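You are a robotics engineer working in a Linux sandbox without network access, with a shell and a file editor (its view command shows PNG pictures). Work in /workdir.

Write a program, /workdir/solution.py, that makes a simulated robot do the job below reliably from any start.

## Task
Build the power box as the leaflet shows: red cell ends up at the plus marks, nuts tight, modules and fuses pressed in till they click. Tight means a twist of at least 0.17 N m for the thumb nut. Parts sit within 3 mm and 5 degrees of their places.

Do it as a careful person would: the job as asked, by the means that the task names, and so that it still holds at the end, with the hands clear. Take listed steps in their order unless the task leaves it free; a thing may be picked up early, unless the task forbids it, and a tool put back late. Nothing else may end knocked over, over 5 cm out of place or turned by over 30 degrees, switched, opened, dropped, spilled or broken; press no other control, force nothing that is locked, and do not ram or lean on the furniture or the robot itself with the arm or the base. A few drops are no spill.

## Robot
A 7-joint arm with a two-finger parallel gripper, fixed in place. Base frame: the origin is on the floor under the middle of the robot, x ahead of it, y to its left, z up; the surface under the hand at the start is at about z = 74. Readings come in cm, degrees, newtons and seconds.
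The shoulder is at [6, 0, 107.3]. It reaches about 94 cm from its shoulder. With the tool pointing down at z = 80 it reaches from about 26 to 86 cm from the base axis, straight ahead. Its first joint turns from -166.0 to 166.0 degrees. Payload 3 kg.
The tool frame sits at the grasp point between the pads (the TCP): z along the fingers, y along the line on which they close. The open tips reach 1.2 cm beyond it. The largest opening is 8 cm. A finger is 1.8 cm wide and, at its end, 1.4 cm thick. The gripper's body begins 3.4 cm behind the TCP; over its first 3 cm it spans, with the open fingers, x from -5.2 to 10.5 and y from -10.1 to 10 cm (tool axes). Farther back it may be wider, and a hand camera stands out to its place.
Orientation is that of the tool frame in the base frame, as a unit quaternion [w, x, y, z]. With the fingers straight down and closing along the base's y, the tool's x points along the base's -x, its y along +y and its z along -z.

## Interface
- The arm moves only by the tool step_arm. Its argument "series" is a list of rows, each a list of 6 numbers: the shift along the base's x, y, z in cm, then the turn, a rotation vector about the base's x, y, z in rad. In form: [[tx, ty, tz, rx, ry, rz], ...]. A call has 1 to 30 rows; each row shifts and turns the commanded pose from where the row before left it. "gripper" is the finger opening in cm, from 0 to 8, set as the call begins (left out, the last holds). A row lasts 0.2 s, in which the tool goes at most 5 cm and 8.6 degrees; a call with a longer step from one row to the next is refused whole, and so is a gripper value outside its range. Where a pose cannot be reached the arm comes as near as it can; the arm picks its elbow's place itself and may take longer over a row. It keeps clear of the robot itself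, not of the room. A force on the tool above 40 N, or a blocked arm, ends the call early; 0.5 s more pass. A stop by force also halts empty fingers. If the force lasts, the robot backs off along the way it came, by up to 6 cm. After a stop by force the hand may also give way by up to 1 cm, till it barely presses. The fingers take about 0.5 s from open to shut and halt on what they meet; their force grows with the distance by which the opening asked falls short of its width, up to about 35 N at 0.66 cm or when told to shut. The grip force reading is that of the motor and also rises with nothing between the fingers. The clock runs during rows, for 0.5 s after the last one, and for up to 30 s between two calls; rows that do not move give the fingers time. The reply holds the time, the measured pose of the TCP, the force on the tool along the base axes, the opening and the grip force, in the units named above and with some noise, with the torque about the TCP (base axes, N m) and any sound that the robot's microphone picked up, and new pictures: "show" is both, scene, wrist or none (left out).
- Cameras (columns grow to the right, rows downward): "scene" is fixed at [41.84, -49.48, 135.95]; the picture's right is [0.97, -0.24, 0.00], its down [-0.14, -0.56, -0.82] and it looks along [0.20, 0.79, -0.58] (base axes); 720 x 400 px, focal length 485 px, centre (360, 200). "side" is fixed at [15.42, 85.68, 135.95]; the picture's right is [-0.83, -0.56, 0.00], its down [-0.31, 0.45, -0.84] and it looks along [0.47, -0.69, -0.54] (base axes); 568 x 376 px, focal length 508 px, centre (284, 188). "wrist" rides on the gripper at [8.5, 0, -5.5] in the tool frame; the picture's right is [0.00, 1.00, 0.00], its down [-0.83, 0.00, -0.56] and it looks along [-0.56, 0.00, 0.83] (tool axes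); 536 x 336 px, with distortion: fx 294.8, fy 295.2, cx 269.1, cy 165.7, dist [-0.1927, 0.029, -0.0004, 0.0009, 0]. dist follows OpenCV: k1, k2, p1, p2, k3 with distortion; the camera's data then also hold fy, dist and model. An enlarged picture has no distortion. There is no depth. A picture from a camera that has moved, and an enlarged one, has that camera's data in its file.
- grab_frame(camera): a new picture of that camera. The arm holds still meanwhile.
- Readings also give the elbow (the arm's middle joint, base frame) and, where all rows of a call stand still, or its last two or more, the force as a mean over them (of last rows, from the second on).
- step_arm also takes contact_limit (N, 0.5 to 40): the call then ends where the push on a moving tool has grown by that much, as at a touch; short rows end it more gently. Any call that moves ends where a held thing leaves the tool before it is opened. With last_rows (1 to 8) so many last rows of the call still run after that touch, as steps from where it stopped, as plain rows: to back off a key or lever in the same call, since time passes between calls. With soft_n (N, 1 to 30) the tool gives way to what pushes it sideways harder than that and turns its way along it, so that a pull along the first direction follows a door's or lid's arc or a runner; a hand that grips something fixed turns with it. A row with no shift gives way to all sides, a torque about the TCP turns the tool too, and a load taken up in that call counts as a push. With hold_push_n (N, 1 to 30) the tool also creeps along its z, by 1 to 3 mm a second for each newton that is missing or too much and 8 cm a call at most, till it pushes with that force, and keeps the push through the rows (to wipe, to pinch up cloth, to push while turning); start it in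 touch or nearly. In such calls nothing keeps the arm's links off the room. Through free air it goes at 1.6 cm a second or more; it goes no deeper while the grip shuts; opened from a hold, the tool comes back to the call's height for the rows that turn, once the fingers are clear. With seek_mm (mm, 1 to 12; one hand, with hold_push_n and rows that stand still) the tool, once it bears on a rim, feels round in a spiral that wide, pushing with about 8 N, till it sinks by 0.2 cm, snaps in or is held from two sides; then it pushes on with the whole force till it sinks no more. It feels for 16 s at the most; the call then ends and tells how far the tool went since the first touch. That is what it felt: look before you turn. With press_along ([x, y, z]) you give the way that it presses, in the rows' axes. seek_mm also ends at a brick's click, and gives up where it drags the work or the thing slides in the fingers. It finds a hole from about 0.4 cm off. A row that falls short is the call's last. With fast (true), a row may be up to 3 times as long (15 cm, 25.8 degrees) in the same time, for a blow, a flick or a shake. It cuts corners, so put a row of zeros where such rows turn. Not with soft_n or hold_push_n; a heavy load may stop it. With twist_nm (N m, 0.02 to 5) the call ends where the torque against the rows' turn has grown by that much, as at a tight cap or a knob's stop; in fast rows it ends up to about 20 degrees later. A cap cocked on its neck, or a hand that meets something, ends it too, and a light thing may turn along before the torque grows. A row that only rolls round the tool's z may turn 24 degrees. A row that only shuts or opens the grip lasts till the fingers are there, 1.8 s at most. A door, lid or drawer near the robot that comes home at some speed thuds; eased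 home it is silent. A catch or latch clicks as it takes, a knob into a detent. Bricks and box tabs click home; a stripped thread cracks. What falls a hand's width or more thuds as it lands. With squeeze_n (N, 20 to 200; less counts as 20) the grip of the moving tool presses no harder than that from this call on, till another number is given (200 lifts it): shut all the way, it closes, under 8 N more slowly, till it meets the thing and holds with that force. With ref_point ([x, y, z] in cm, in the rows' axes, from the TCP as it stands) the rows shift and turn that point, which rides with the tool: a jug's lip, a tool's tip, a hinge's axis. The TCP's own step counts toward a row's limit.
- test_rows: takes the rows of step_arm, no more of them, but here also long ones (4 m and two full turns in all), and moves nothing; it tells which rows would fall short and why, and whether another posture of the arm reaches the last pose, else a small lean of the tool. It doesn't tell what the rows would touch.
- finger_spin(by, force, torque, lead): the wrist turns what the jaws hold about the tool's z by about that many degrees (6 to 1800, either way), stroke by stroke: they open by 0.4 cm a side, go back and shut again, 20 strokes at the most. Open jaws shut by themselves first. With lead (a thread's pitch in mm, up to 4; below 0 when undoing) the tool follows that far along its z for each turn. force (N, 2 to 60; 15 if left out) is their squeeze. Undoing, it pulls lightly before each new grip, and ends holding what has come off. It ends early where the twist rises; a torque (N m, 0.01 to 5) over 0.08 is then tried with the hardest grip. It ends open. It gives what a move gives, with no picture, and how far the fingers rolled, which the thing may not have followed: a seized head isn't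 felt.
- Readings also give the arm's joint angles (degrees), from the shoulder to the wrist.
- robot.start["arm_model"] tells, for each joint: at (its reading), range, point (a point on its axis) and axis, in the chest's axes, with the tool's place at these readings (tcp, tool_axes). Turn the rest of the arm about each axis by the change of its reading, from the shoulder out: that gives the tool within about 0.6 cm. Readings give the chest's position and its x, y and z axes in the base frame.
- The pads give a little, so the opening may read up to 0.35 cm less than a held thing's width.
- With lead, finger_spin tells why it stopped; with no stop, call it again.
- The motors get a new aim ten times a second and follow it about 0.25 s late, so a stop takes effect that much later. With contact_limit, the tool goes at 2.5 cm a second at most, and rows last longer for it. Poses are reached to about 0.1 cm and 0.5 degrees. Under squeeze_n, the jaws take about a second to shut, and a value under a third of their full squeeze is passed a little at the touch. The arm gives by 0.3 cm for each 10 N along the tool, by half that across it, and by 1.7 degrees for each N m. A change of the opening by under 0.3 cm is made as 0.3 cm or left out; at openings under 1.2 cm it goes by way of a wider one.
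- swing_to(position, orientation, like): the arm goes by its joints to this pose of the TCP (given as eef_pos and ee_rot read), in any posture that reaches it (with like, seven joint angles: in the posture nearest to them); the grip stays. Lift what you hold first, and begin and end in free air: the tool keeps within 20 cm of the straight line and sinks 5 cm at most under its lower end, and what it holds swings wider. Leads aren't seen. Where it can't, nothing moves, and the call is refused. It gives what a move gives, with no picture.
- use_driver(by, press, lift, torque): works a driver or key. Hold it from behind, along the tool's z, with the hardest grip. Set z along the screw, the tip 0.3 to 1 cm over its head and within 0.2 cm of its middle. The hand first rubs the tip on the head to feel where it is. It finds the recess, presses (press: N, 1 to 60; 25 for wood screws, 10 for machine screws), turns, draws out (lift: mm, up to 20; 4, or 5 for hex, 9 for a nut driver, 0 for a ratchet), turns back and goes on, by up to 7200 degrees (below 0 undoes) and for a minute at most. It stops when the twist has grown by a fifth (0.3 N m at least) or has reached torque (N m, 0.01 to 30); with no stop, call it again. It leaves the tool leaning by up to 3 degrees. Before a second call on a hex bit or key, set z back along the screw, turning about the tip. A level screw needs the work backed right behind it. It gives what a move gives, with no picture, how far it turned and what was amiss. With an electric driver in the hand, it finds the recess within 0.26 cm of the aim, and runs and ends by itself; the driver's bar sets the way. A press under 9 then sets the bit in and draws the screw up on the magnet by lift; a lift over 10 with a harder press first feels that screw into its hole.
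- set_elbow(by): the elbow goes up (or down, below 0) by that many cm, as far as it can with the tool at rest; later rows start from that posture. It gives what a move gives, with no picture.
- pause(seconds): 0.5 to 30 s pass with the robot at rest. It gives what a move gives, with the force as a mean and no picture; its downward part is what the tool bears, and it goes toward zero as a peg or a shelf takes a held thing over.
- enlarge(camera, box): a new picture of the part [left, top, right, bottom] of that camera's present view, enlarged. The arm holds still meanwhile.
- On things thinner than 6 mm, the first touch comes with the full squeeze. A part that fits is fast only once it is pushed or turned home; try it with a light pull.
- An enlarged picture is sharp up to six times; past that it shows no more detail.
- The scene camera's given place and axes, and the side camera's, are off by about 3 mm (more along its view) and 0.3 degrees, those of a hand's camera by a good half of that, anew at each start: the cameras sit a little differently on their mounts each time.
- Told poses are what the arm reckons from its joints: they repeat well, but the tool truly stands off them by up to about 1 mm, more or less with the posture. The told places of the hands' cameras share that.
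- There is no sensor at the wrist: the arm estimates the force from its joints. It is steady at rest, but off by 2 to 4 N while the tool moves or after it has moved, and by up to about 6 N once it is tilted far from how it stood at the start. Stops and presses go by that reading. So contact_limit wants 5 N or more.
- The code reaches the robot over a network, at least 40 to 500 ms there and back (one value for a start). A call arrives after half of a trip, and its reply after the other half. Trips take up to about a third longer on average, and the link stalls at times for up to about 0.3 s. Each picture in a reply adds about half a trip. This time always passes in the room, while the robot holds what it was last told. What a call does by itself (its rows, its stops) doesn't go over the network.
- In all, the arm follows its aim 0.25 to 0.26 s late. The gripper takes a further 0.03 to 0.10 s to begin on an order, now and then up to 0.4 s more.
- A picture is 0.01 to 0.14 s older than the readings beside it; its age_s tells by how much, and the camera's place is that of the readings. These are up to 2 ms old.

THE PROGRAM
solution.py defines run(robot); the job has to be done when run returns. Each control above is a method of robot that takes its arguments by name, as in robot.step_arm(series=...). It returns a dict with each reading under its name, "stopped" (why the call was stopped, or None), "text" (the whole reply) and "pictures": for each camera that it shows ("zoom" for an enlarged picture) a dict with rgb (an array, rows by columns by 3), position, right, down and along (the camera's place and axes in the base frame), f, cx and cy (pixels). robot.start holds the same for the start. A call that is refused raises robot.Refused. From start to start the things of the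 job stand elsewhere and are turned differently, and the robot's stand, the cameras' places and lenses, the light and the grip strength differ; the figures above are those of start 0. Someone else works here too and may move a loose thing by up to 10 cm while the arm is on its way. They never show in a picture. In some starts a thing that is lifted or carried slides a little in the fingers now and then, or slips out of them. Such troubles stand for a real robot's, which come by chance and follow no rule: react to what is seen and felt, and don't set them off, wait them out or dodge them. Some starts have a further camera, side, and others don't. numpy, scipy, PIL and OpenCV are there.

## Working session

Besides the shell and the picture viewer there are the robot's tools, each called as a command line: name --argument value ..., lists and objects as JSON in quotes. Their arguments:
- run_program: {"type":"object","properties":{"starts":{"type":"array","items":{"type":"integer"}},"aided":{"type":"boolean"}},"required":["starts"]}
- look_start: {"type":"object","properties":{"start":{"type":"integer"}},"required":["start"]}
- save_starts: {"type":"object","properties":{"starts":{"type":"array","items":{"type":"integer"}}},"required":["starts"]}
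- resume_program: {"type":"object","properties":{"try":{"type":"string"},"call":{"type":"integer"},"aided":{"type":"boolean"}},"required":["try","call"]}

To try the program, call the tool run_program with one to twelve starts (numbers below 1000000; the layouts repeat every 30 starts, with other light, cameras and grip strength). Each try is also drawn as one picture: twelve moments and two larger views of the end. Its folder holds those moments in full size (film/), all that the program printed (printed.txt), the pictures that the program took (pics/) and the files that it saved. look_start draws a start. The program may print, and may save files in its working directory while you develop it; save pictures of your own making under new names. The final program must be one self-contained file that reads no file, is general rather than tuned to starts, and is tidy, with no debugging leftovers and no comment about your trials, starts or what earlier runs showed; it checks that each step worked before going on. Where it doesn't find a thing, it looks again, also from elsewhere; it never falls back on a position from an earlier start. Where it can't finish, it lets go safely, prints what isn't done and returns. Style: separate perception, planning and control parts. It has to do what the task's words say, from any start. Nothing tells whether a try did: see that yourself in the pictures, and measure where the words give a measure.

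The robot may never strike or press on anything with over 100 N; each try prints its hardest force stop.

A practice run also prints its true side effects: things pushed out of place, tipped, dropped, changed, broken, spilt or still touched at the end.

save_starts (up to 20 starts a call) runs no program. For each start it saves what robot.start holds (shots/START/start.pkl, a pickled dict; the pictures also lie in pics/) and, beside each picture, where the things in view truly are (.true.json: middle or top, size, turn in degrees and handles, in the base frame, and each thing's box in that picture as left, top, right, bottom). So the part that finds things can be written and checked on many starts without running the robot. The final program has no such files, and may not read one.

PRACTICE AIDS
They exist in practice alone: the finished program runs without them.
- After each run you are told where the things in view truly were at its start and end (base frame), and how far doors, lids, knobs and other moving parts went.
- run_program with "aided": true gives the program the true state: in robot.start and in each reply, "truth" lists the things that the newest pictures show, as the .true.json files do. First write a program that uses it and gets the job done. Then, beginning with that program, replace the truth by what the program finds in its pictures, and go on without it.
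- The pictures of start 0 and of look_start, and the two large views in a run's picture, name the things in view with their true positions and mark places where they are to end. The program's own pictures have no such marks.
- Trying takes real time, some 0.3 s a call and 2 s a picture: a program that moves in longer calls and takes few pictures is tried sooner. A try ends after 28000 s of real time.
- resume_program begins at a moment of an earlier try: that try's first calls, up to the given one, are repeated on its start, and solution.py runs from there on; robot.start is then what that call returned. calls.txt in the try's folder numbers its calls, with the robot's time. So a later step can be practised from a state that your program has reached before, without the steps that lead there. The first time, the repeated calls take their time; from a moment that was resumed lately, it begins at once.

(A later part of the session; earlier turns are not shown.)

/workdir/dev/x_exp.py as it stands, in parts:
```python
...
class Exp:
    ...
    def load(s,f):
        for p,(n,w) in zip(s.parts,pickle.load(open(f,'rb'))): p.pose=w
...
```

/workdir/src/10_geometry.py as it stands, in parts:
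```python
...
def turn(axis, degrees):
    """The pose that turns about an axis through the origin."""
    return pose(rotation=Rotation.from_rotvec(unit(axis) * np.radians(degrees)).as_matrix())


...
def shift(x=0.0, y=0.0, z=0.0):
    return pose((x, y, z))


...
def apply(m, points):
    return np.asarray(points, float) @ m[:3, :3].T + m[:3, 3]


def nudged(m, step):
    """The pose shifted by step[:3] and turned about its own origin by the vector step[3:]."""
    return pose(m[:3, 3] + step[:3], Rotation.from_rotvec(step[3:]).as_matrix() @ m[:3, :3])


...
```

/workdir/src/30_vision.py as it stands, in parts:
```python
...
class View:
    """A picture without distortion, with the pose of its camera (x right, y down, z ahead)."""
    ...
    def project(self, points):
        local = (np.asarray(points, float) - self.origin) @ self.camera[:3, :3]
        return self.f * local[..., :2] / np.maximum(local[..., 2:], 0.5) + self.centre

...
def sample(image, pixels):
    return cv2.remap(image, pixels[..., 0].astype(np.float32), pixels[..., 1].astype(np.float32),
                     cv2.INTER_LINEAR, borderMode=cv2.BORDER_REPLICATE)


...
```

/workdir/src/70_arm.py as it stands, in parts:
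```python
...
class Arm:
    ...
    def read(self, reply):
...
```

```bash
cd /workdir && cat src/50_kinematics.py src/55_room.py src/60_transfers.py src/70_arm.py
```

```text
# ======================================================================================
# Planning: the arm's joints
# ======================================================================================

DOWNWARD = pose(rotation=np.diag([-1.0, 1.0, -1.0]))


def aimed(yaw, pitch=0.0):
    """The tool pointing down, turned by yaw; a positive pitch lowers the camera's side."""
    return turn(Z, yaw) @ turn(Y, -pitch) @ DOWNWARD


class Kinematics:
    """Predicts the joint angles with which the arm holds a pose or follows a path."""

    def __init__(self, model, chest):
        self.home = np.array(model["at"], float)
        self.low, self.high = np.array(model["range"], float).T
        self.points = np.array(model["point"], float) + chest
        self.axes = np.array([unit(a) for a in model["axis"]])
        self.cross = np.array([np.cross(np.eye(3), a) for a in self.axes])
        self.squared = self.cross @ self.cross
        self.tool = pose(np.add(model["tcp"], chest), Rotation.from_matrix(np.array(model["tool_axes"]).T).as_matrix())

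    def chain(self, joints):
        """The tool's pose, and a point on each joint's axis and that axis."""
        angles = np.radians(joints - self.home)[:, None, None]
        turns = np.eye(3) + np.sin(angles) * self.cross + (1 - np.cos(angles)) * self.squared
        rotation, offset, points, axes = np.eye(3), np.zeros(3), np.empty((7, 3)), np.empty((7, 3))
        for i in range(7):
            points[i], axes[i] = rotation @ self.points[i] + offset, rotation @ self.axes[i]
            rotation = rotation @ turns[i]
            offset = points[i] - rotation @ self.points[i]
        return pose(offset, rotation) @ self.tool, points, axes

    def margin(self, joints):
        """Degrees to the nearest joint limit; a nearly straight elbow counts as one."""
        return min((joints - self.low).min(), (self.high - joints).min(), joints[3] - 30.0)

    def solve(self, goal, joints, rounds=6, relax=False):
        """Joint angles for a pose by the least change; with relax the elbow seeks an easy place."""
        for left in range(rounds, 0, -1):
            tool, points, axes = self.chain(joints)
            error = difference(tool, goal) * (0.01, 0.01, 0.01, 0.3, 0.3, 0.3)
            size = np.linalg.norm(error)
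            if size < 3e-4 and not (relax and left > rounds / 3):
                return joints
            slopes = np.vstack([0.01 * np.cross(axes, tool[:3, 3] - points).T, 0.3 * axes.T])
            solver = slopes.T @ np.linalg.inv(slopes @ slopes.T + 1e-4 * np.eye(6))
            step = np.degrees(solver @ error) * min(1.0, 0.12 / max(size, 1e-9))
            if relax and left > rounds / 3:
                pull = np.clip(self.low + 35 - joints, 0, None) - np.clip(joints - self.high + 35, 0, None)
                pull[2] -= 0.5 * joints[2]
                pull[4] -= 0.1 * joints[4]
                step += np.clip(pull - solver @ (slopes @ pull), -10, 10)
            joints = np.clip(joints + np.clip(step, -25, 25), self.low, self.high)
        return None

    def posture(self, goal):
        """An easy posture for a pose, clear of the joint limits, or None."""
        wrist = goal[:3, 3] - 21.0 * goal[:3, 2]
        level = turn(np.cross(goal[:3, 2], -Z) + 1e-9 * X, angle_between(goal[:3, 2], -Z)) @ goal
        roll = heading(wrist) - heading(-level[:3, 0])
        middle = (self.low[6] + self.high[6]) / 2
        seed = np.array([heading(wrist), 15.0, 0.0, 115.0, 0.0, 50.0, middle + wrapped(roll - middle)])
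        joints = self.solve(goal, np.clip(seed, self.low, self.high), 24, relax=True)
        return joints if joints is not None and self.margin(joints) > 6.0 else None

    def follow(self, path, joints):
        """The joint angles along a path of poses, or None where the arm would not get through."""
        track = []
        for goal in path:
            before, joints = joints, self.solve(goal, joints)
            if joints is None or self.margin(joints) < min(3.0, self.margin(before)) or np.abs(joints - before).max() > 35:
                return None
            track.append(joints)
        return track

    def wrist_balls(self, joints):
        """Balls (centre, radius) that cover the wrist and the forearm."""
        tool, points, axes = self.chain(joints)
        wrist, forearm, side = points[5], axes[4], axes[5]
        return [(tool[:3, 3] - 21.5 * tool[:3, 2], 6.2), (wrist - 1.0 * side, 6.0), (wrist + 6.5 * side, 6.5),
                (wrist - 10 * forearm + 7 * side, 6.5), (wrist - 20 * forearm + 3 * side, 8.0)]

# ======================================================================================
# Planning: free space
# ======================================================================================

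HAND_POINTS = surface_points(HAND, 0.7)
HAND_POINTS = HAND_POINTS[HAND_POINTS[:, 2] > -16.0]
FINGER_POINTS = surface_points(finger_solids(0.0)[2:], 0.22)
BALL_POINTS = np.array([unit(v) for v in itertools.product((-2, -1, 0, 1, 2), (-2, -1, 0, 1, 2), (-2, -1, 0)) if any(v)])


def finger_points(gap):
    one = FINGER_POINTS + (0.0, gap / 2, 0.0)
    return np.vstack([one, one * (1, -1, 1)])


class Room:
    """Maps of how high things stand on the table, each widened by one of the margins."""

    STEP, LOW, HIGH = 0.125, np.array([15.0, -85.0]), np.array([125.0, 95.0])
    MARGINS = (0.125, 0.25, 0.5, 1.0, 1.75)

    def __init__(self, parts, table):
        self.table = table
        self.shape = ((self.HIGH - self.LOW) / self.STEP).astype(int)
        height = np.zeros(self.shape, np.float32)
        for part in parts:
            for solid in part.kind.body:
                self.add(height, solid, part.pose)
        self.maps, done = [], 0
        for margin in self.MARGINS:
            for done in range(done + 1, round(margin / self.STEP) + 1):
                height = cv2.dilate(height, cv2.getStructuringElement(cv2.MORPH_RECT if done % 2 else cv2.MORPH_CROSS, (3, 3)))
            self.maps.append(height + np.float32(margin))

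    def cells(self, points):
        return np.clip(((points[:, :2] - self.LOW) / self.STEP + 0.5).astype(int), 0, self.shape - 1)

    def add(self, height, solid, where):
        cells = self.cells(apply(where, solid.vertices))
        window = tuple(slice(a, b + 1) for a, b in zip(cells.min(0), cells.max(0)))
        grid = np.mgrid[window].reshape(2, -1).T * self.STEP + self.LOW
        sky = np.r_[grid.mean(0), 1e4]
        rays = np.c_[grid - sky[:2], np.full(len(grid), -sky[2])]
        top = sky[2] * (1 - solid.entry(apply(inverse(where), sky), rays @ where[:3, :3]))
        height[window] = np.maximum(height[window], top.reshape(height[window].shape))

    def margin(self, points):
        """The widest margin that the points keep from every thing."""
        cells = self.cells(points)
        flat = cells[:, 0] * self.shape[1] + cells[:, 1]
        for margin, heights in zip(self.MARGINS[::-1], self.maps[::-1]):
            if (heights.ravel()[flat] < points[:, 2]).all():
                return margin
        return 0.0

    def clearance(self, tool, gap):
        """The fingers' margin from things; the rest of the hand has to keep twice as much."""
        fingers, hand = apply(tool, finger_points(gap)), apply(tool, HAND_POINTS)
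        if fingers[:, 2].min() < self.table + 0.05 or hand[:, 2].min() < self.table + 0.4:
            return 0.0
        wide = self.margin(hand)
        return min(self.margin(fingers), wide if wide > 1.5 else wide / 2) if wide > 0.3 else 0.0

    def takes_wrist(self, balls):
        points = np.vstack([centre + radius * BALL_POINTS for centre, radius in balls])
        return points[:, 2].min() > self.table + 1.0 and self.margin(points) >= 1.0

    def open_ground(self, spots):
        """How far each spot lies from the nearest thing."""
        free = cv2.distanceTransform((self.maps[0] < self.table).astype(np.uint8), cv2.DIST_L2, 5)
        return free[tuple(self.cells(spots).T)] * self.STEP


# ======================================================================================
# Planning: grasps and transfers
# ======================================================================================

AROUND = [turn(Z, a)[:3, 0] for a in range(0, 180, 15)]

# For each kind: the axes on which the fingers may close, its width there, and the heights on
# its own z at which the middle of the pads may lie.
GRIPS = {
    CELL: [(AROUND, 3.2, (0.7, 1.2, 3.5, 5.8, 6.3))],
    LINK: [([X], 1.8, (0.9,)), ([Y], 2.8, (1.25,))],
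    PLATE: [([Y], 3.6, (0.5,)), ([Z], 1.0, (0.5,))],
    NUT: [(AROUND, 2.45, (1.15,))],
    USB: [(AROUND, 3.6, (3.5,))],
    LAMP: [(AROUND, 3.6, (3.5,))],
    **{fuse: [([X], 0.9, (3.0,)), ([Y], 2.9, (3.05,))] for fuse in FUSES},
}
UPRIGHT_ONLY, SLIGHT_TILTS, ALL_TILTS = (0,), (0, -12, 12, -24, 24), (0, -12, 12, -24, 24, 30, -36, -42, -48)
FINGER_ROOM = 0.15               # between the lowest corner of a finger and the table


class Grasp:
    """A pose of the tool round a part, with the part's width and the opening to come in with."""

    def __init__(self, tool, hold, width, opening, cost):
        self.tool, self.hold, self.width, self.opening, self.cost = tool, hold, width, opening, cost


class Transfer:
    """A grasp, the pose that the part is to get, and the posture and path for the way there."""

    def __init__(self, grasp, target, joints, path):
        self.grasp, self.target, self.joints, self.path = grasp, target, joints, path


def pitch_of(tool):
    return np.degrees(np.arctan2(-tool[2, 0], -tool[2, 2]))


def yaw_of(tool):
    return heading(tool[:3, 1]) - 90.0


def raised(where, height):
    return shift(z=height) @ where


def tightness(clearance):
    return 1.0 / clearance


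def grasps(kind, where, room, tilts):
    """The grasps of a part at a pose that keep clear of the table and of other things."""
    found = []
    for axes, width, heights in GRIPS[kind]:
        level = [axis for axis in (where[:3, :3] @ a for a in axes) if abs(axis[2]) < 0.135]
        for axis, side, pitch, height in itertools.product(level, (-90, 90), tilts, heights):
            tool = pose(apply(where, height * Z), aimed(heading(axis) + side, pitch)[:3, :3]) @ shift(z=-PAD_MIDDLE)
            tool = raised(tool, max(0.0, room.table + FINGER_ROOM - apply(tool, FINGER_POINTS)[:, 2].min()))
            hold = inverse(where) @ tool
            if apply(inverse(hold), kind.corners)[:, 2].min() < -2.9:
                continue
            options = [(tightness(min(room.clearance(tool, width + slack), slack / 2) + 1e-6), -slack) for slack in (2.0, 1.2, 0.7)]
            cost, slack = min(options)
            if cost < 5.0:
                lever = np.linalg.norm((apply(where, kind.middle) - tool[:3, 3])[:2])
                found.append(Grasp(tool, hold, width, width - slack, cost + 0.3 * lever))
    return found


class Planner:
    """Finds transfers that the arm can make without touching anything on the way."""

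    def __init__(self, kinematics):
        self.kinematics = kinematics

    def roll(self, tool):
        """The last joint's angle, roughly, and the tool's yaw unwrapped to go with it."""
        bearing = heading(tool[:3, 3] - 21.0 * tool[:3, 2])
        middle = (self.kinematics.low[6] + self.kinematics.high[6]) / 2
        off = wrapped(bearing - yaw_of(tool) - middle)
        return off, bearing - middle - off

    def strain(self, tool):
        """A cost for poses near the end of the wrist's roll, and for leaning ones."""
        return max(0.0, abs(self.roll(tool)[0]) - 110.0) / 15.0 + (pitch_of(tool) / 35.0) ** 2

    def level_path(self, start, end, level):
        """Up from one pose to a level, across with the wrist turning, and down to another."""
        a, b = [np.r_[t[:2, 3], self.roll(t)[1], pitch_of(t)] for t in (start, end)]
        count = int(max(1, np.ceil(np.linalg.norm(b[:2] - a[:2]) / 3.0), np.ceil(np.linalg.norm(b[2:] - a[2:]) / 7.0)))
        across = [shift(x, y, level) @ aimed(yaw, pitch) for x, y, yaw, pitch in np.linspace(a, b, count + 1)]
        return between(start, across[0], 2.0, 7.0), across[1:], between(across[-1], end, 3.0, 7.0)

    def carry(self, kind, hold, width, start, end, room):
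        """The lowest path on which the hand and the part in it clear all things."""
        load = apply(inverse(hold), kind.points[::3])
        for level in max(start[2, 3] + 2.0, end[2, 3]) + np.arange(0.0, 16.0, 1.0):
            up, across, down = self.level_path(start, end, level)
            way = [p for a, b in zip([up[-1]] + across, across) for p in between(a, b, 1.6, 7.5)]
            if all(room.clearance(p, width) >= 0.5 and room.margin(apply(p, load)) >= 0.5
                   and apply(p, load)[:, 2].min() > room.table + 0.8 for p in way):
                return up + across + down
        return None

    def passes(self, path, joints, room):
        track = self.kinematics.follow(path, joints)
        return (track is not None and min(map(self.kinematics.margin, track)) > 6.0
                and all(room.takes_wrist(self.kinematics.wrist_balls(q)) for q in track[::3] + track[-1:]))

    def transfer(self, kind, options, targets, room, rise=1.0, most_tilt=65.0):
        """The cheapest feasible transfer by one of the grasps to one of the poses of the part.

        The path ends with the part 'rise' above its target.
        """
        targets, known, ranked = np.array(targets), {}, []
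        for grasp in options:
            places = targets @ grasp.hold
            fitting = (np.abs(places[:, 2, 1]) < 0.06) & (-places[:, 2, 2] > np.cos(np.radians(most_tilt)))
            for target, place in zip(targets[fitting], places[fitting]):
                key = tuple(np.r_[place[:3, 3] * 10, place[:3, :3].ravel() * 30, grasp.width * 10].round())
                if key not in known:
                    known[key] = room.clearance(place, grasp.width + 0.6)
                if known[key] > 0.0:
                    spin = abs(self.roll(place)[0] - self.roll(grasp.tool)[0])
                    cost = grasp.cost + 0.5 * tightness(known[key]) + self.strain(grasp.tool) + self.strain(place) + spin / 150.0
                    ranked.append((cost, len(ranked), grasp, target, place))
        postures, tried = {}, 0
        for _, _, grasp, target, place in sorted(ranked):
            for key, goal in ((grasp, grasp.tool), (place.round(1).tobytes(), place)):
                if key not in postures:
                    postures[key] = self.kinematics.posture(goal)
                if postures[key] is None:
                    break
            else:
                hover = raised(place, rise)
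                path = self.carry(kind, grasp.hold, grasp.width, grasp.tool, hover, room)
                if path and self.passes(path + between(hover, place, 3.0, 7.0), postures[grasp], room):
                    return Transfer(grasp, target, postures[grasp], path)
                tried += 1
                if tried == 25:
                    break
        return None



# ======================================================================================
# Control: the arm, the gripper and the wrist camera
# ======================================================================================

STILL = [0.0] * 6


class Arm:
    """Drives the robot and keeps its latest readings. Moves start from the measured pose."""

    def __init__(self, robot):
        self.robot = robot
        self.kinematics = Kinematics(robot.start["arm_model"], np.array(robot.start["chest position"]))
        self.gain, self.mounting = np.ones(3), np.eye(4)
        self.frame = np.array(robot.start["pictures"]["wrist"]["rgb"].shape[1::-1])
        self.lens = robot.start["pictures"]["wrist"]
        self.heard = []
        self.read(robot.start)

    def read(self, reply):
        w, x, y, z = reply["ee_rot"]
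        self.tool = pose(reply["eef_pos"], Rotation.from_quat([x, y, z, w]).as_matrix())
        self.joints = np.array(reply["joint angles"], float)
        self.gap, self.force = reply["finger_gap"], np.array(reply["ft_force"], float)
        self.stopped, self.text = reply["stopped"], reply["text"]
        self.heard += [line for line in self.text.splitlines() if line.startswith("heard")]
        return reply

    def steps(self, rows, **options):
        """Runs rows of shifts and turns; says whether they all ran."""
        for first in range(0, len(rows), 30):
            self.read(self.robot.step_arm(series=[[float(v) for v in row] for row in rows[first:first + 30]], **options))
            if self.stopped:
                return False
        return True

    def follow(self, path, **options):
        """Goes through poses that lie at most a row apart."""
        poses = [self.tool] + list(path)
        return self.steps([difference(a, b) for a, b in zip(poses, poses[1:])], **options)

    def move(self, goal, length=4.0, **options):
        return self.follow(between(self.tool, goal, length, 7.5), **options)

    def settle(self, goal, tolerance=0.03):
        """Makes small corrections till the measured pose is the goal."""
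        for _ in range(4):
            far, wide = apart(self.tool, goal)
            if (far < tolerance and wide < 0.3) or not self.move(goal):
                break

    def swing(self, goal, joints):
        x, y, z, w = Rotation.from_matrix(goal[:3, :3]).as_quat()
        try:
            self.read(self.robot.swing_to(position=goal[:3, 3].tolist(), orientation=[w, x, y, z], like=joints.tolist()))
        except self.robot.Refused:
            return False
        return not self.stopped

    def grip(self, opening):
        self.steps([STILL] * (2 + int(abs(opening - self.gap) > 1.5)), gripper=float(np.clip(opening, 0.0, 8.0)))

    def lens_pixels(self, points):
        """Where points fall in the wrist camera's own, distorted picture."""
        local = apply(inverse(self.tool @ MOUNT @ self.mounting), points)
        flat = np.clip(local[:, :2] / np.maximum(local[:, 2:], 0.5), -1.3, 1.3)
        squared = (flat ** 2).sum(1, keepdims=True)
        k1, k2 = self.lens["dist"][:2]
        return self.lens["f"] * flat * (1 + k1 * squared + k2 * squared ** 2) + (self.lens["cx"], self.lens["cy"])

    def picture(self, centre, width):
        """An enlarged wrist picture, 'width' pixels of the camera's own wide."""
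        size = np.clip(width, self.frame[0] / 6, self.frame[0]) * self.frame / self.frame[0]
        low = np.clip(np.asarray(centre) - size / 2, 0, self.frame - size)
        reply = self.robot.enlarge(camera="wrist", box=[int(v) for v in np.r_[low, low + size]])
        return View(reply["pictures"]["zoom"], self.gain, self.mounting)

    def picture_of(self, points):
        """The most enlarged wrist picture that holds these points."""
        pixels = np.clip(self.lens_pixels(np.asarray(points, float)), 0, self.frame)
        low, high = pixels.min(0), pixels.max(0)
        return self.picture((low + high) / 2, ((high - low + 6) * self.frame[0] / self.frame).max())
```

```bash
cd /workdir && cat dev/x_exp.py dev/lib.py dev/truth.py dev/t_plan.py dev/build.sh dev/x_survey.py dev/x_1.py
```

```text
import pickle,time,os
class Part:
    def __init__(s,k,p): s.kind,s.pose,s.built=k,p,False
    @property
    def body(s): return (s.kind.solids,s.pose)
KN={'power box case':CASE,'battery cell':CELL,'copper link':LINK,'clamp plate':PLATE,'thumb nut':NUT,'usb module':USB,'lamp module':LAMP,'fuse holder':HOLDER,**{f.name:f for f in FUSES}}
def parts_of(T):
    out=[]
    for t in T:
        k=KN[t['name']]
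        r=k.rests[0] if t['tilt']<45 else k.rests[1] if t['tilt']>135 else k.rests[2]
        out.append(Part(k,shift(t['centre'][0],t['centre'][1],74.0 if t['foot_top_z'][0]<74.2 else t['foot_top_z'][0])@turn(Z,t['yaw'])@r))
    out.append(Part(LEAFLET,shift(87,14,74)@turn(Z,-90)))
    return out
def f2(v): return np.round(v,2).tolist()
class Exp:
    n=0
    def __init__(s,robot):
        s.robot=robot
        s.fresh='arm_model' in robot.start and robot.start['time']<0.1
        if not s.fresh:
            st=pickle.load(open('/workdir/shots/0/start.pkl','rb')); st.update({k:v for k,v in robot.start.items() if k!='pictures'}); robot.start=st
        s.arm=Arm(robot); s.K=s.arm.kinematics; s.P=Planner(s.K); s.table=74.0
        s.truth=[]; raw=robot.enlarge
        def enl(**kw):
            r=raw(**kw); s.truth=r.get('truth',[]); s.pics.append((r['pictures']['zoom'],s.arm.gap,s.truth)); pickle.dump(s.pics,open('pics.pkl','wb')); return r
        robot.enlarge=enl; s.pics=[]
        s.parts=parts_of(TRUTH); s.case=s.parts[0]
        s.arm.gain=np.array([1.18,1.235,1.419]); s.arm.mounting=nudged(np.eye(4),np.r_[0.05,0.12,-0.055,np.radians([0.04,0.08,-0.36])])
    def save(s,name):
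        pickle.dump([(p.kind.name,p.pose) for p in s.parts],open(f'state_{name}.pkl','wb')); print('== saved',name,'t',s.arm.text.split()[1])
    def load(s,f):
        for p,(n,w) in zip(s.parts,pickle.load(open(f,'rb'))): p.pose=w
    def others(s,part): return [p.body for p in s.parts if p is not part]+[(pad_solids(s.arm.gap),s.arm.tool)]
    def snap(s,view,items,tag):
        im=np.clip(view.rgb*1.3,0,255).astype(np.uint8)
        for part in items:
            p,_,_,_=expected_edges(view,part.kind.solids,part.pose,s.others(part),6.0)
            for q in view.project(apply(part.pose,p)): cv2.circle(im,tuple((q*16).round().astype(int)),8,(255,0,255),-1,cv2.LINE_AA,4)
        s.n+=1; cv2.imwrite(f'v{s.n:02d}_{tag}.png',im[:,:,::-1])
    def room(s,part=None): return Room([p for p in s.parts if p is not part],s.table)
    def travel(s,goal,joints=None):
        a=s.arm; safe=s.table+20
        if joints is None: joints=s.K.posture(goal)
        if a.tool[2,3]<safe-.5: a.move(raised(a.tool,safe-a.tool[2,3]))
        above=raised(goal,max(0,safe-goal[2,3]))
        q=s.K.follow(between(goal,above,3,7),joints)[-1]
        assert a.swing(above,q)
        a.move(goal)
    def refit(s,part,view,reach=0.4):
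        old=part.pose
        part.pose,sup=fit(view,part.kind.solids,old,(0.5,0.5,0.04,0.05,0.05,6.0 if part.kind.period or abs(old[2,2])<.5 else .01),s.others(part),reach)
        d=difference(old,part.pose); print(' fit',part.kind.name,f2(d[:3]),round(np.degrees(d[5]),1),'sup',round(sup,2)); return sup
    def look(s,part):
        a=s.arm; c=apply(part.pose,part.kind.middle)
        goal=shift(c[0],c[1],c[2]+12)@aimed(heading(c)); s.travel(goal)
        v=a.picture_of(c+np.array([(x,y,0) for x in (-5,5) for y in (-5,5)]))
        if abs(part.pose[2,2])<.5:
            best=[]
            for k in range(4):
                m=shift(*c)@turn(Z,90*k)@shift(*-c)@part.pose
                best.append(fit(v,part.kind.solids,m,(0.5,0.5,0.04,0.05,0.05,6.0),s.others(part),0.4)[::-1])
            part.pose=max(best,key=lambda b:b[0])[1]; print(' dirs',f2([b[0] for b in best]))
        s.refit(part,v); s.snap(v,[part],'look')
    def pick(s,part,tr):
        a=s.arm; g=tr.grasp
        print(' pick',part.kind.name,'yaw',round(yaw_of(g.tool)),'pitch',round(pitch_of(g.tool)),'open',g.opening,'-> yaw',round(yaw_of(tr.path[-1])),round(pitch_of(tr.path[-1])))
        a.grip(g.opening)
        hover=raised(g.tool@shift(z=-3.0),3.0); s.travel(hover,tr.joints)
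        v=a.picture_of(apply(part.pose,part.kind.middle+1.4*(part.kind.corners-part.kind.middle)))
        s.refit(part,v); s.snap(v,[part],'pre')
        goal=part.pose@g.hold
        goal=pose(np.r_[goal[:2,3],g.tool[2,3]],aimed(yaw_of(goal),pitch_of(g.tool))[:3,:3])
        a.move(raised(goal,3.0)); a.move(goal,length=0.5,contact_limit=8); print(' at grasp',f2(difference(goal,a.tool)[:3]),f2(a.force),a.stopped and a.stopped[:20])
        a.settle(goal); a.grip(0.0); print(' gap',a.gap,f2(a.force),f2(difference(goal,a.tool)[:3]))
        hold=inverse(part.pose)@a.tool
        a.follow(tr.path); print(' carried',f2(difference(tr.path[-1],a.tool)[:3]),a.gap,a.stopped,f2(a.force),a.heard)
        if a.gap<0.3:
            c=apply(part.pose,part.kind.middle); a.grip(8); s.travel(shift(c[0],c[1],s.table+22)@aimed(heading(c))); a.picture((268,168),536)
            T=[t for t in s.truth if KN.get(t['name']) is part.kind]; t=min(T,key=lambda t:np.linalg.norm(t['centre']-c)); print('LOST, now',t)
            part.pose=parts_of([t])[0].pose; s.look(part); raise Trouble('lost')
        part.pose=a.tool@inverse(hold)
    def inhand(s,part,case=True):
        a=s.arm
        pts=apply(part.pose,part.kind.middle+1.1*(part.kind.corners-part.kind.middle)); low=pts[:,2].min()
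        c=apply(part.pose,part.kind.middle)
        ring=np.array([(c[0]+x,c[1]+y,s.table+DECK) for x in (-4,4) for y in (-4,4)])
        v=a.picture_of(np.vstack([pts,ring]) if case else pts)
        old=part.pose; ax=a.tool[:3,:3]; s.true(part)
        part.pose,sup=fit(v,part.kind.solids,old,(0.1,0.03,0.04,0.3,1.0,0.5),s.others(part),0.5,ax)
        d=difference(old,part.pose); print(' inhand',f2(d[:3]@ax),f2(np.degrees(d[3:]@ax)),'sup',round(sup,2))
        if case: s.refit(s.case,v,0.3)
        s.snap(v,[part,s.case],'hand')
        return inverse(part.pose)@a.tool
    def rel(s,part): 
        m=inverse(s.case.pose)@part.pose; return f2(m[:3,3])
    def put(s,part,local,rise,limit=6):
        a=s.arm
        hold=s.inhand(part)
        goal=s.case.pose@local@hold
        a.settle(raised(goal,rise)); print(' hover err',f2(difference(raised(goal,rise),a.tool)[:3]),f2(a.force))
        a.move(goal,length=0.2,contact_limit=limit)
        part.pose=a.tool@inverse(hold)
        print(' down',f2(difference(goal,a.tool)[:3]),f2(a.force),a.stopped and a.stopped[:20],'rel',s.rel(part),a.heard)
        if a.stopped and a.tool[2,3]-goal[2,3]>0.3 and part.kind is not NUT:
            a.move(pose(np.r_[a.tool[:2,3],goal[2,3]],a.tool[:3,:3]),length=0.2,contact_limit=10); part.pose=a.tool@inverse(hold)
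            print(' again',f2(difference(goal,a.tool)[:3]),f2(a.force),a.stopped and a.stopped[:20],'rel',s.rel(part),s.extra())
        if a.stopped and a.tool[2,3]-goal[2,3]>0.3 and part.kind is not NUT:
            a.steps([STILL]*3,hold_push_n=8,seek_mm=4,press_along=[0,0,-1]); part.pose=a.tool@inverse(hold)
            print(' seek',f2(difference(goal,a.tool)[:3]),f2(a.force),'rel',s.rel(part),s.extra())
        return hold,goal
    def extra(s):
        skip=('time','eef','ee_rot','ft_','finger_gap','gripper_f','joint','elbow','chest')
        return [l for l in s.arm.text.splitlines() if not l.startswith(skip)]
    def release(s,part,w,up=4.0):
        a=s.arm; a.grip(min(8,w+0.7)); a.move(raised(a.tool,up))
    def check(s,part,tag='after'):
        a=s.arm; v=a.picture_of(apply(part.pose,part.kind.middle+1.8*(part.kind.corners-part.kind.middle))); s.snap(v,[part],tag); s.true(part)
    def install(s,part,local,rise,tilts=UPRIGHT_ONLY):
        room=s.room(part)
        locs=[local@turn(Z,x) for x in range(0,360,part.kind.period or 15)]
        tr=s.P.transfer(part.kind,grasps(part.kind,part.pose,room,tilts),[s.case.pose@l for l in locs],room,rise)
        if tr is None: tr=s.P.transfer(part.kind,grasps(part.kind,part.pose,room,ALL_TILTS),[s.case.pose@l for l in locs],room,rise)
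        loc=inverse(s.case.pose)@tr.target
        try: s.pick(part,tr)
        except Trouble: return s.install(part,local,rise)
        return s.put(part,loc,rise)+(tr,)
    def touch(s,top,limit=6,depth=1.0):
        a=s.arm; a.grip(0.0)
        goal=pose(top+(0,0,TIP),aimed(yaw_of(a.tool))[:3,:3]); a.move(raised(goal,3.0)); a.move(raised(goal,0.6))
        a.move(raised(goal,-depth),length=0.12,contact_limit=limit)
        print(' touch at',round(a.tool[2,3]-TIP-s.case.pose[2,3],2),f2(a.force),a.stopped and a.stopped[:20],a.heard)
    def stage(s,part,rest,spot,yaws=None,tilts=ALL_TILTS):
        a=s.arm; room=s.room(part)
        tg=[shift(spot[0],spot[1],s.table+0.1)@turn(Z,y)@rest for y in (yaws if yaws is not None else range(0,360,15))]
        tr=s.P.transfer(part.kind,grasps(part.kind,part.pose,room,tilts),tg,room,1.5)
        s.pick(part,tr)
        hold=s.inhand(part,False)
        goal=tr.target@hold
        a.move(raised(goal,1.0)); a.move(raised(goal,-0.4),length=0.12,contact_limit=5)
        print(' set down',f2(difference(goal,a.tool)[:3]),f2(a.force),a.stopped and a.stopped[:20])
        part.pose=raised(tr.target,-0.1)
        s.release(part,tr.grasp.width+1); s.check(part)
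    def true(s,part):
        c=apply(part.pose,part.kind.middle); T=[t for t in s.truth if KN.get(t['name']) is part.kind]
        if T:
            t=min(T,key=lambda t:np.linalg.norm(t['centre']-c)); print('   true-est (tool axes)',f2((t['centre']-c)@s.arm.tool[:3,:3]),'tilt',t['tilt'],'z',t['foot_top_z'],'yaw',t['yaw'])
import glob,sys,pickle,time
sys.path.insert(0,'/workdir/dev')
for f in sorted(glob.glob('/workdir/src/*.py')): exec(compile(open(f).read(),f,'exec'))
from sheet import sheet
PAL=np.array([(128,128,128),(0,0,0),(255,0,0),(255,128,0),(255,255,0),(0,200,0),(0,80,255),(255,255,255)],np.uint8)
def overlay(im,view,solids,where,col=(255,0,255),others=()):
    p,_,_,_=expected_edges(view,solids,where,others,3.0)
    for q in view.project(apply(where,p)): cv2.circle(im,tuple((q*16).round().astype(int)),8,col,-1,cv2.LINE_AA,4)
    return im
def show(view,k=1.3): return np.clip(view.rgb*k,0,255).astype(np.uint8).copy()
import json,glob,os
def truth(s):
    T={}
    for f in glob.glob(f'/workdir/shots/{s}/pics/*.true.json'):
        for t in json.load(open(f))['things']: T[(t['name'],tuple(t['centre']))]=t
    return list(T.values())
if __name__=='__main__':
  for s in range(20):
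    T=truth(s)
    if not T: continue
    sh={'power box case':'CASE','battery cell':'c','copper link':'l','clamp plate':'P','thumb nut':'n','fuse holder':'H'}
    print(s,'tz',T[0]['foot_top_z'][0],' '.join(f"{sh.get(t['name'],t['name'][:2])}({t['centre'][0]:.0f},{t['centre'][1]:.0f},{t['yaw']:.0f}"+(f",t{t['tilt']}" if t['tilt'] else '')+")" for t in T))
    print('    ',sorted(set((t['name'][:8],tuple(t['size'])) for t in T)) if s in (0,2,19) else '')
exec(open('/workdir/dev/lib.py').read())
from truth import truth
class Part:
    def __init__(s,k,p): s.kind,s.pose=k,p
KN={'power box case':CASE,'battery cell':CELL,'copper link':LINK,'clamp plate':PLATE,'thumb nut':NUT,'usb module':USB,'lamp module':LAMP,'fuse holder':HOLDER,**{f.name:f for f in FUSES}}
def parts_of(T):
    out=[]
    for t in T:
        k=KN[t['name']]
        r=k.rests[0] if t['tilt']<45 else k.rests[1] if t['tilt']>135 else k.rests[2]
        out.append(Part(k,shift(t['centre'][0],t['centre'][1],t['foot_top_z'][0])@turn(Z,t['yaw'])@r))
    out.append(Part(LEAFLET,shift(87,14,74)@turn(Z,-90)))
    return out
if __name__=='__main__':
  print(len(HAND_POINTS),len(FINGER_POINTS))
  st=pickle.load(open('/workdir/shots/0/start.pkl','rb'))
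  K=Kinematics(st['arm_model'],np.array(st['chest position'])); P=Planner(K)
  ps=parts_of(truth(0)); case=ps[0]
  for p in ps[1:]:
    if p.kind not in GRIPS: continue
    t=time.time(); room=Room([q for q in ps if q is not p],74.); t1=time.time()
    g=grasps(p.kind,p.pose,room,UPRIGHT_ONLY); t2=time.time(); g2=grasps(p.kind,p.pose,room,ALL_TILTS); t3=time.time()
    base={CELL:shift(-8.6,-2.3,WELL_FLOOR+7)@UPSIDE_DOWN,LINK:shift(-8.6,0,8.25),PLATE:shift(-5.8,0,9.55),NUT:shift(-8.6,0,11),USB:shift(3.7,3,2.1),LAMP:shift(9.1,3,2.1)}.get(p.kind,shift(2.8,-3.5,2.9))
    tg=[case.pose@base@turn(Z,a) for a in range(0,360,p.kind.period or 15)]
    tr=P.transfer(p.kind,g,tg,room); t4=time.time()
    if tr is None: tr=P.transfer(p.kind,g2,tg,room)
    print(p.kind.name,len(g),len(g2),np.round([t1-t,t2-t1,t3-t2,t4-t3,time.time()-t4],2), tr and (round(yaw_of(tr.grasp.tool)),round(pitch_of(tr.grasp.tool)),round(yaw_of(tr.path[-1])),round(pitch_of(tr.path[-1])),tr.grasp.opening,len(tr.path),max(q[2,3] for q in tr.path).round(1)))
#!/bin/bash
# build.sh [extra files]: src/*.py (+ extras) -> solution.py
cd /workdir; cat src/*.py "$@" > solution.py; python3 -c "import ast;ast.parse(open('solution.py').read())"

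import pickle,time
def run(robot):
    arm=Arm(robot); K=arm.kinematics; out=[]
    raw=robot.enlarge
    def enl(**kw):
        r=raw(**kw); out.append((r['pictures']['zoom'],arm.gap)); return r
    robot.enlarge=enl
    t0=time.time()
    for x,y in ((49,45),(76,45),(76,10),(49,10),(49,-25),(76,-25),(68,10)):
        target=np.array([x,y,74.])
        for pitch in range(-25,30,5):
            R=aimed(0.4*heading(target),pitch)
            ray=unit((R@MOUNT)[:3,:3]@np.array([0,-.14,1]))
            cam=target-ray*(41 if x!=68 else 50)
            goal=pose(cam-R[:3,:3]@MOUNT[:3,3],R[:3,:3])
            q=K.posture(goal)
            if q is not None and K.margin(q)>15: break
        ok=arm.swing(goal,q)
        print(x,y,pitch,goal[:3,3].round(1),ok,np.round(apart(goal,arm.tool),2),np.abs(q-arm.joints).max().round(1))
        arm.picture((268,125),357 if x!=68 else 536)
    print('real',time.time()-t0)
    pickle.dump((out,robot.start['truth']),open('survey.pkl','wb'))
def run(robot):
    e=Exp(robot); a=e.arm
    L=shift(97.0,17.7,87.3)@turn(Z,-88)
    for cam,tgt in (((60,18,112),(97,17.7,87)),((70,5,106),(92,4,81))):
        best=None
        for pitch in range(-20,40,5):
            R=aimed(heading(np.subtract(tgt,cam)),pitch)
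            d=angle_between((R@MOUNT)[:3,:3]@np.array([0,-.14,1]),np.subtract(tgt,cam))
            if best is None or d<best[0]: best=(d,R)
        R=best[1]; goal=pose(cam-R[:3,:3]@MOUNT[:3,3],R[:3,:3]); a.swing(goal,e.K.posture(goal))
        a.picture((268,125),400); a.picture((268,125),200)
        if cam[0]==70:
            for c in ((215,100),(320,100),(215,160),(320,160)): a.picture(c,110)
```

```bash
cd /workdir && mkdir -p view && cat > /tmp/a.py <<'E'
exec(open('/workdir/dev/lib.py').read())
o,T=pickle.load(open('runs/010_start3/survey.pkl','rb'))
ims=[p['rgb'] for p,g in o]
print([i.shape for i in ims],[p['f'] for p,g in o])
sheet
h,w=ims[0].shape[:2]
S=np.zeros((h*3,w*3,3),np.uint8)
for i,im in enumerate(ims): S[i//3*h:i//3*h+im.shape[0],i%3*w:i%3*w+im.shape[1]]=im
cv2.imwrite('view/s.png',cv2.resize(S,None,fx=0.7,fy=0.7,interpolation=cv2.INTER_AREA)[:,:,::-1])
for t in T: print(t)
p=pickle.load(open('runs/026_start0/pics.pkl','rb'))
cv2.imwrite('view/l.png',p[0][0]['rgb'][:,:,::-1])
E
python3 /tmp/a.py; cat dev/sheet.py; ls shots/0 shots/0/pics; python3 dev/truth.py
```

```text
[(332, 536, 3), (332, 536, 3), (332, 536, 3), (332, 536, 3), (332, 536, 3), (332, 536, 3), (332, 536, 3)] [378.6, 378.6, 378.6, 378.6, 378.6, 378.6, 205.9]
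import pickle,sys,cv2,numpy as np
def sheet(ims,cols,out):
    h=max(i.shape[0] for i in ims); w=max(i.shape[1] for i in ims)
    rows=(len(ims)+cols-1)//cols
    S=np.zeros((rows*h,cols*w,3),np.uint8)
    for k,i in enumerate(ims):
        S[k//cols*h:k//cols*h+i.shape[0],k%cols*w:k%cols*w+i.shape[1]]=i
    cv2.imwrite(out,S[:,:,::-1])
if __name__=='__main__':
    ims=[]
    for s in range(int(sys.argv[1]),int(sys.argv[2])):
        d=pickle.load(open(f'shots/{s}/start.pkl','rb'))
        im=d['pictures']['scene']['rgb'].copy()
        cv2.putText(im,str(s)+(' side' if 'side' in d['pictures'] else ''),(5,25),0,0.8,(255,255,0),2)
        ims.append(im)
        print(s,d['eef_pos'],{c:(np.round(p['position']).tolist(),p['f'],p['rgb'].shape) for c,p in d['pictures'].items()})
    sheet(ims,2,sys.argv[3])
shots/0:
pics
start.pkl

shots/0/pics:
000_scene.json
000_scene.png
000_scene.true.json
000_side.json
000_side.png
000_side.true.json
000_wrist.json
000_wrist.png
000_wrist.true.json
0 tz 74.0 CASE(66,19,-82) c(62,41,30,t180) c(71,38,-121,t90) c(66,51,-97,t90) c(73,45,29,t180) l(69,56,90) l(51,42,27) P(50,12,15) n(51,34,94) n(51,23,-38) ye(56,-5,-103) gr(73,-8,147,t90) or(65,-2,-91,t90) us(81,-4,99) la(82,8,-37) H(56,-5,-103)
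     [('battery ', (3.2, 3.2, 7.0)), ('clamp pl', (9.6, 3.6, 1.0)), ('copper l', (1.8, 6.6, 1.3)), ('fuse hol', (11.6, 5.0, 2.2)), ('green fu', (0.9, 2.9, 3.4)), ('lamp mod', (3.6, 3.6, 4.0)), ('orange f', (0.9, 2.9, 3.4)), ('power bo', (25.0, 14.0, 11.6)), ('thumb nu', (2.4, 2.4, 1.7)), ('usb modu', (3.6, 3.6, 4.0)), ('yellow f', (0.9, 2.9, 3.4))]
2 tz 74.0 CASE(66,6,-91) c(67,23,10,t180) c(80,22,12,t90) c(75,22,-85) c(60,33,-20,t180) l(47,20,-78) l(74,39,164) P(48,3,-84) n(46,14,-81) n(54,10,79) ye(55,-16,19,t90) gr(56,-33,144,t90) or(70,-15,-6,t90) us(72,-24,159) la(80,-12,166)
     [('battery ', (3.2, 3.2, 7.0)), ('clamp pl', (9.6, 3.6, 1.0)), ('copper l', (1.8, 6.6, 1.3)), ('green fu', (0.9, 2.9, 3.4)), ('lamp mod', (3.6, 3.6, 4.0)), ('orange f', (0.9, 2.9, 3.4)), ('power bo', (25.0, 14.0, 11.6)), ('thumb nu', (2.4, 2.4, 1.7)), ('usb modu', (3.6, 3.6, 4.0)), ('yellow f', (0.9, 2.9, 3.4))]
4 tz 74.0 CASE(67,15,-88) c(72,32,7,t180) c(82,32,149,t90) c(58,35,20,t90) c(59,44,-3,t180) l(50,27,97) l(79,20,73) P(52,0,8) n(53,8,13) n(51,19,-66) ye(74,-11,162,t90) gr(58,-18,-85,t90) or(71,-3,158,t90) us(83,-11,-123) la(77,-5,175)
     
5 tz 74.0 CASE(67,19,-92) c(69,40,-15,t180) c(82,24,-166,t90) c(50,40,157,t90) c(82,46,-3,t180) l(52,18,-82) l(58,43,-4) P(51,6,11) n(56,32,-93) n(50,30,-95) ye(60,-6,-71) gr(80,-8,131,t90) or(64,3,171,t90) us(72,-16,-59) la(74,2,-154) H(60,-6,-71)
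     
6 tz 74.0 CASE(77,9,-96) c(70,32,-5,t180) c(80,30,-97) c(66,38,-96,t90) c(72,26,-10,t180) l(57,0,-55) l(61,31,-15) P(61,11,76) n(57,23,86) n(52,11,53) ye(52,-11,-114,t90) gr(58,-20,92,t90) or(59,-9,168,t90) us(75,-10,115) la(84,-10,134)
     
7 tz 74.0 CASE(69,18,-74) c(65,43,19,t180) c(78,39,-96,t90) c(65,52,-80,t90) c(71,39,29,t180) l(75,47,-143) l(46,34,175) P(48,13,108) n(53,37,-1) n(51,32,90) ye(70,-6,-100) gr(56,-10,-34,t90) or(57,-2,-155,t90) us(79,-11,-1) la(77,-3,-83)
     
8 tz 74.0 CASE(76,8,-90) c(65,17,-23,t180) c(79,27,-113,t90) c(60,37,162,t90) c(70,38,-14,t180) l(62,-1,151) l(53,21,73) P(58,11,-101) n(44,25,-129) n(49,3,42) ye(45,-7,123,t90) gr(80,-11,-178,t90) or(54,-7,-10,t90) us(85,-17,93) la(72,-12,-169) H(63,-14,-90)
     
10 tz 74.0 CASE(75,11,-92) c(62,27,6,t180) c(83,33,-13,t90) c(67,42,-46,t90) c(68,33,22,t180) l(47,26,-89) l(59,31,-89) P(60,12,-80) n(50,21,-72) n(51,2,-26) ye(56,-12,-56) gr(80,-14,-130,t90) or(76,-7,-64,t90) us(83,-22,-81) la(81,-6,15) H(56,-12,-56)
     
11 tz 74.0 CASE(68,-13,-92) c(67,4,-8,t180) c(79,-3,-92) c(61,8,5,t90) c(75,11,30,t180) l(84,4,107) l(81,17,-16) P(48,-14,-5) n(57,-8,167) n(53,3,-84) ye(55,-38,91,t90) gr(70,-45,-68,t90) or(50,-32,143,t90) us(77,-40,3) la(71,-31,-153)
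     
12 tz 74.0 CASE(70,6,-171) c(70,26,-29,t180) c(78,31,-173,t90) c(59,45,-40,t90) c(73,39,-22,t180) l(60,33,58) l(43,18,-93) P(49,-9,-25) n(65,19,176) n(47,-0,-39) ye(73,-19,123,t90) gr(54,-24,139,t90) or(58,-9,69,t90) us(82,-14,-80) la(71,-9,169)
     
13 tz 74.0 CASE(69,18,1) c(58,40,-30,t180) c(68,35,81,t90) c(66,46,161,t90) c(80,42,-23,t180) l(40,36,-172) l(64,55,-151) P(73,-20,-90) n(64,29,-35) n(50,12,-180) ye(75,-7,-67,t90) gr(70,-4,-84,t90) or(71,3,-160,t90) us(89,-10,22) la(78,1,114) H(63,-4,-90)
     
16 tz 74.0 CASE(66,8,-90) c(62,28,5,t180) c(79,21,94,t90) c(62,34,-76) c(72,38,-35,t180) l(51,37,151) l(80,2,138) P(45,26,82) n(48,12,-115) n(49,6,-124) ye(56,-10,99,t90) gr(56,-20,-141,t90) or(50,-6,-74) us(80,-13,-96) la(65,-14,-3)
     
18 tz 74.0 CASE(77,11,88) c(62,25,6,t180) c(83,30,173,t90) c(70,30,-104) c(69,40,8,t180) l(46,25,110) l(63,8,126) P(46,13,20) n(57,13,-33) n(64,17,77) ye(80,-23,19,t90) gr(65,-21,81,t90) or(64,-6,-116) us(76,-16,-70) la(75,-9,-65) H(62,-10,-116)
     
19 tz 74.0 CASE(67,25,-90) c(71,44,22,t180) c(79,44,24,t90) c(52,51,135,t90) c(66,46,-4,t180) l(46,32,-7) l(81,21,-6) P(53,22,-84) n(51,38,-63) n(53,32,77) ye(70,3,-118,t90) gr(67,-4,-80) or(66,9,-38,t90) us(78,2,16) la(81,10,-43) H(66,0,-80)
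     [('battery ', (3.2, 3.2, 7.0)), ('clamp pl', (9.6, 3.6, 1.0)), ('copper l', (1.8, 6.6, 1.3)), ('fuse hol', (11.6, 5.0, 2.2)), ('green fu', (0.9, 2.9, 3.4)), ('lamp mod', (3.6, 3.6, 4.0)), ('orange f', (0.9, 2.9, 3.4)), ('power bo', (25.0, 14.0, 11.6)), ('thumb nu', (2.4, 2.4, 1.7)), ('usb modu', (3.6, 3.6, 4.0)), ('yellow f', (0.9, 2.9, 3.4))]
```

View /workdir/view/s.png

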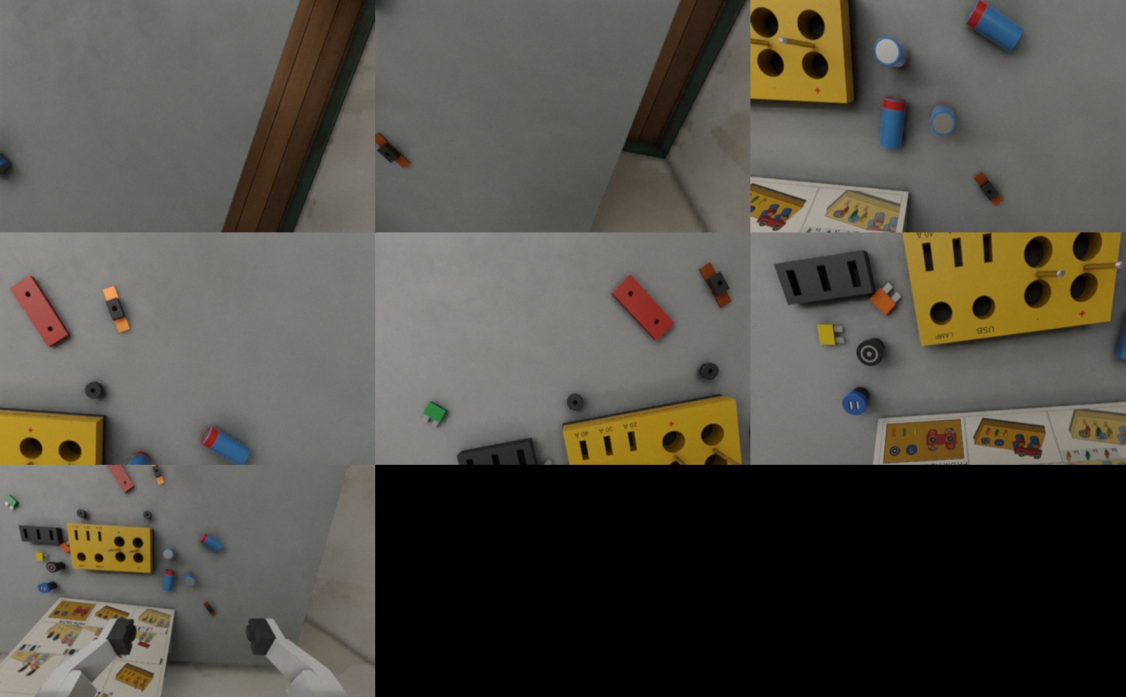

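View /workdir/view/l.png

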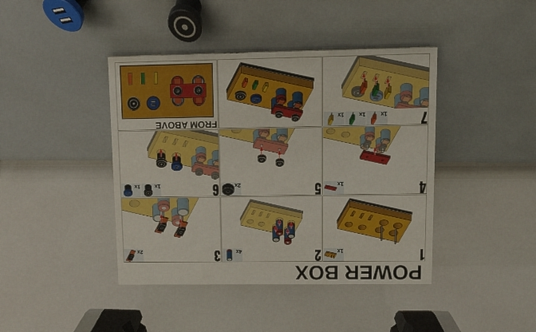

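```bash
cd /workdir && cat > /tmp/a.py <<'E'
exec(open('/workdir/dev/lib.py').read())
p=pickle.load(open('runs/026_start0/pics.pkl','rb'))
M=nudged(np.eye(4),np.r_[0.05,0.12,-0.055,np.radians([0.04,0.08,-0.36])])
v=View(p[0][0],(1.18,1.235,1.42),M)
cs=np.array([(109,57),(437,48),(432,280),(121,284)],float)
from scipy.optimize import least_squares
def C(x):
    L=shift(x[0],x[1],74)@turn(Z,x[2]); 
    return L,apply(L,[(21,0,0),(-21,0,0),(-21,x[3],x[4]),(21,x[3],x[4])])
r=least_squares(lambda x:(v.project(C(x)[1])-cs).ravel(),[87,17.7,-88,18.9,26.5]); print(r.x,r.fun.round(1))
L=C(r.x)[0]; H=np.hypot(r.x[3],r.x[4]); print(H)
k=24
u,w=np.meshgrid((np.arange(44*k)+.5)/k-22,H+1-(np.arange(int((H+2)*k))+.5)/k)
P=np.stack([u,w*r.x[3]/H,w*r.x[4]/H],-1)
im=sample(v.rgb,v.project(apply(L,P)))
im=np.clip(im*1.5,0,255).astype(np.uint8)
for x in range(-20,21,5): cv2.line(im,((x+22)*k,0),((x+22)*k,12),(255,0,0),1); cv2.putText(im,str(x),((x+22)*k+2,22),0,.45,(255,0,0))
for y in range(0,33,5): cv2.line(im,(0,int((H+1-y)*k)),(12,int((H+1-y)*k)),(255,0,0),1); cv2.putText(im,str(y),(2,int((H+1-y)*k)-3),0,.45,(255,0,0))
cv2.imwrite('view/l.png',im[:,:,::-1])
rgb=sample(v.rgb,v.project(apply(L,P)))
hue,s,val=cv2.split(cv2.cvtColor(rgb,cv2.COLOR_RGB2HSV))
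m=((hue>30)&(hue<70)&(s>0.3)).astype(np.uint8)
m=cv2.morphologyEx(m,cv2.MORPH_OPEN,np.ones((7,7),np.uint8))
n,lab,st,ce=cv2.connectedComponentsWithStats(cv2.morphologyEx(m,cv2.MORPH_CLOSE,np.ones((15,15),np.uint8)))
for i in range(1,n):
    if st[i,4]<2*k*k: continue
    pts=np.argwhere(lab==i)[:,::-1].astype(np.float32); h=cv2.approxPolyDP(cv2.convexHull(pts),10,True)[:,0]
    print([(round(float(a/k-22),1),round(float(H+1-b/k),1)) for a,b in h],np.median(rgb[(lab==i)&(m>0)],0).round())
print(np.median(rgb[100:130,600:900].reshape(-1,3),0))
E
python3 /tmp/a.py
```

```text
[ 87.74821692  17.7389728  -88.1088223   14.84799936  26.16788474] [ 1.6 -0.1 -0.9 -1.2 -0.3  1.2 -0.3 -1.3]
30.086895437041672
[(-8.5, 22.8), (-8.5, 21.8), (-10.4, 19.2), (-18.2, 21.3), (-16.5, 24.8)] [120.  93.  28.]
[(4.2, 22.2), (3.9, 20.7), (2.6, 19.3), (-3.8, 20.9), (-3.2, 22.5), (0.3, 23.1)] [140. 126.  80.]
[(14.1, 21.5), (14.5, 20.4), (13.7, 18.7), (13.1, 18.6), (13.6, 21.5)] [153. 139.  90.]
[(20.4, 19.8), (20.2, 18.6), (15.6, 18.7), (16.5, 20.9)] [154. 138.  85.]
[(16.4, 13.1), (16.5, 12.0), (15.3, 9.8), (10.1, 9.8), (7.2, 10.5), (7.1, 12.1), (8.8, 14.1), (11.6, 14.3)] [147. 132.  80.]
[(-12.9, 12.4), (-13.5, 9.8), (-16.4, 9.8), (-15.7, 11.4)] [141. 126.  81.]
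[(-6.8, 10.0), (-7.9, 8.2), (-11.9, 9.8), (-12.0, 10.5), (-11.0, 12.0), (-6.9, 11.0)] [139. 124.  73.]
[(6.8, 9.8), (2.5, 9.7), (2.5, 11.1), (6.8, 10.4)] [143. 128.  77.]
[(19.8, 1.2), (7.7, 1.2), (7.7, 7.9), (19.8, 7.9)] [121.  88.  26.]
[(-9.2, 5.6), (-9.2, 4.4), (-11.5, 0.9), (-20.1, 3.2), (-20.1, 4.8), (-18.1, 7.0), (-15.0, 7.2)] [130. 116.  70.]
[(5.8, 5.8), (5.8, 4.5), (4.0, 1.5), (-5.4, 3.5), (-4.2, 6.8), (0.3, 7.1)] [110.  83.  25.]
[166.04813 166.4645  170.4208 ]
```

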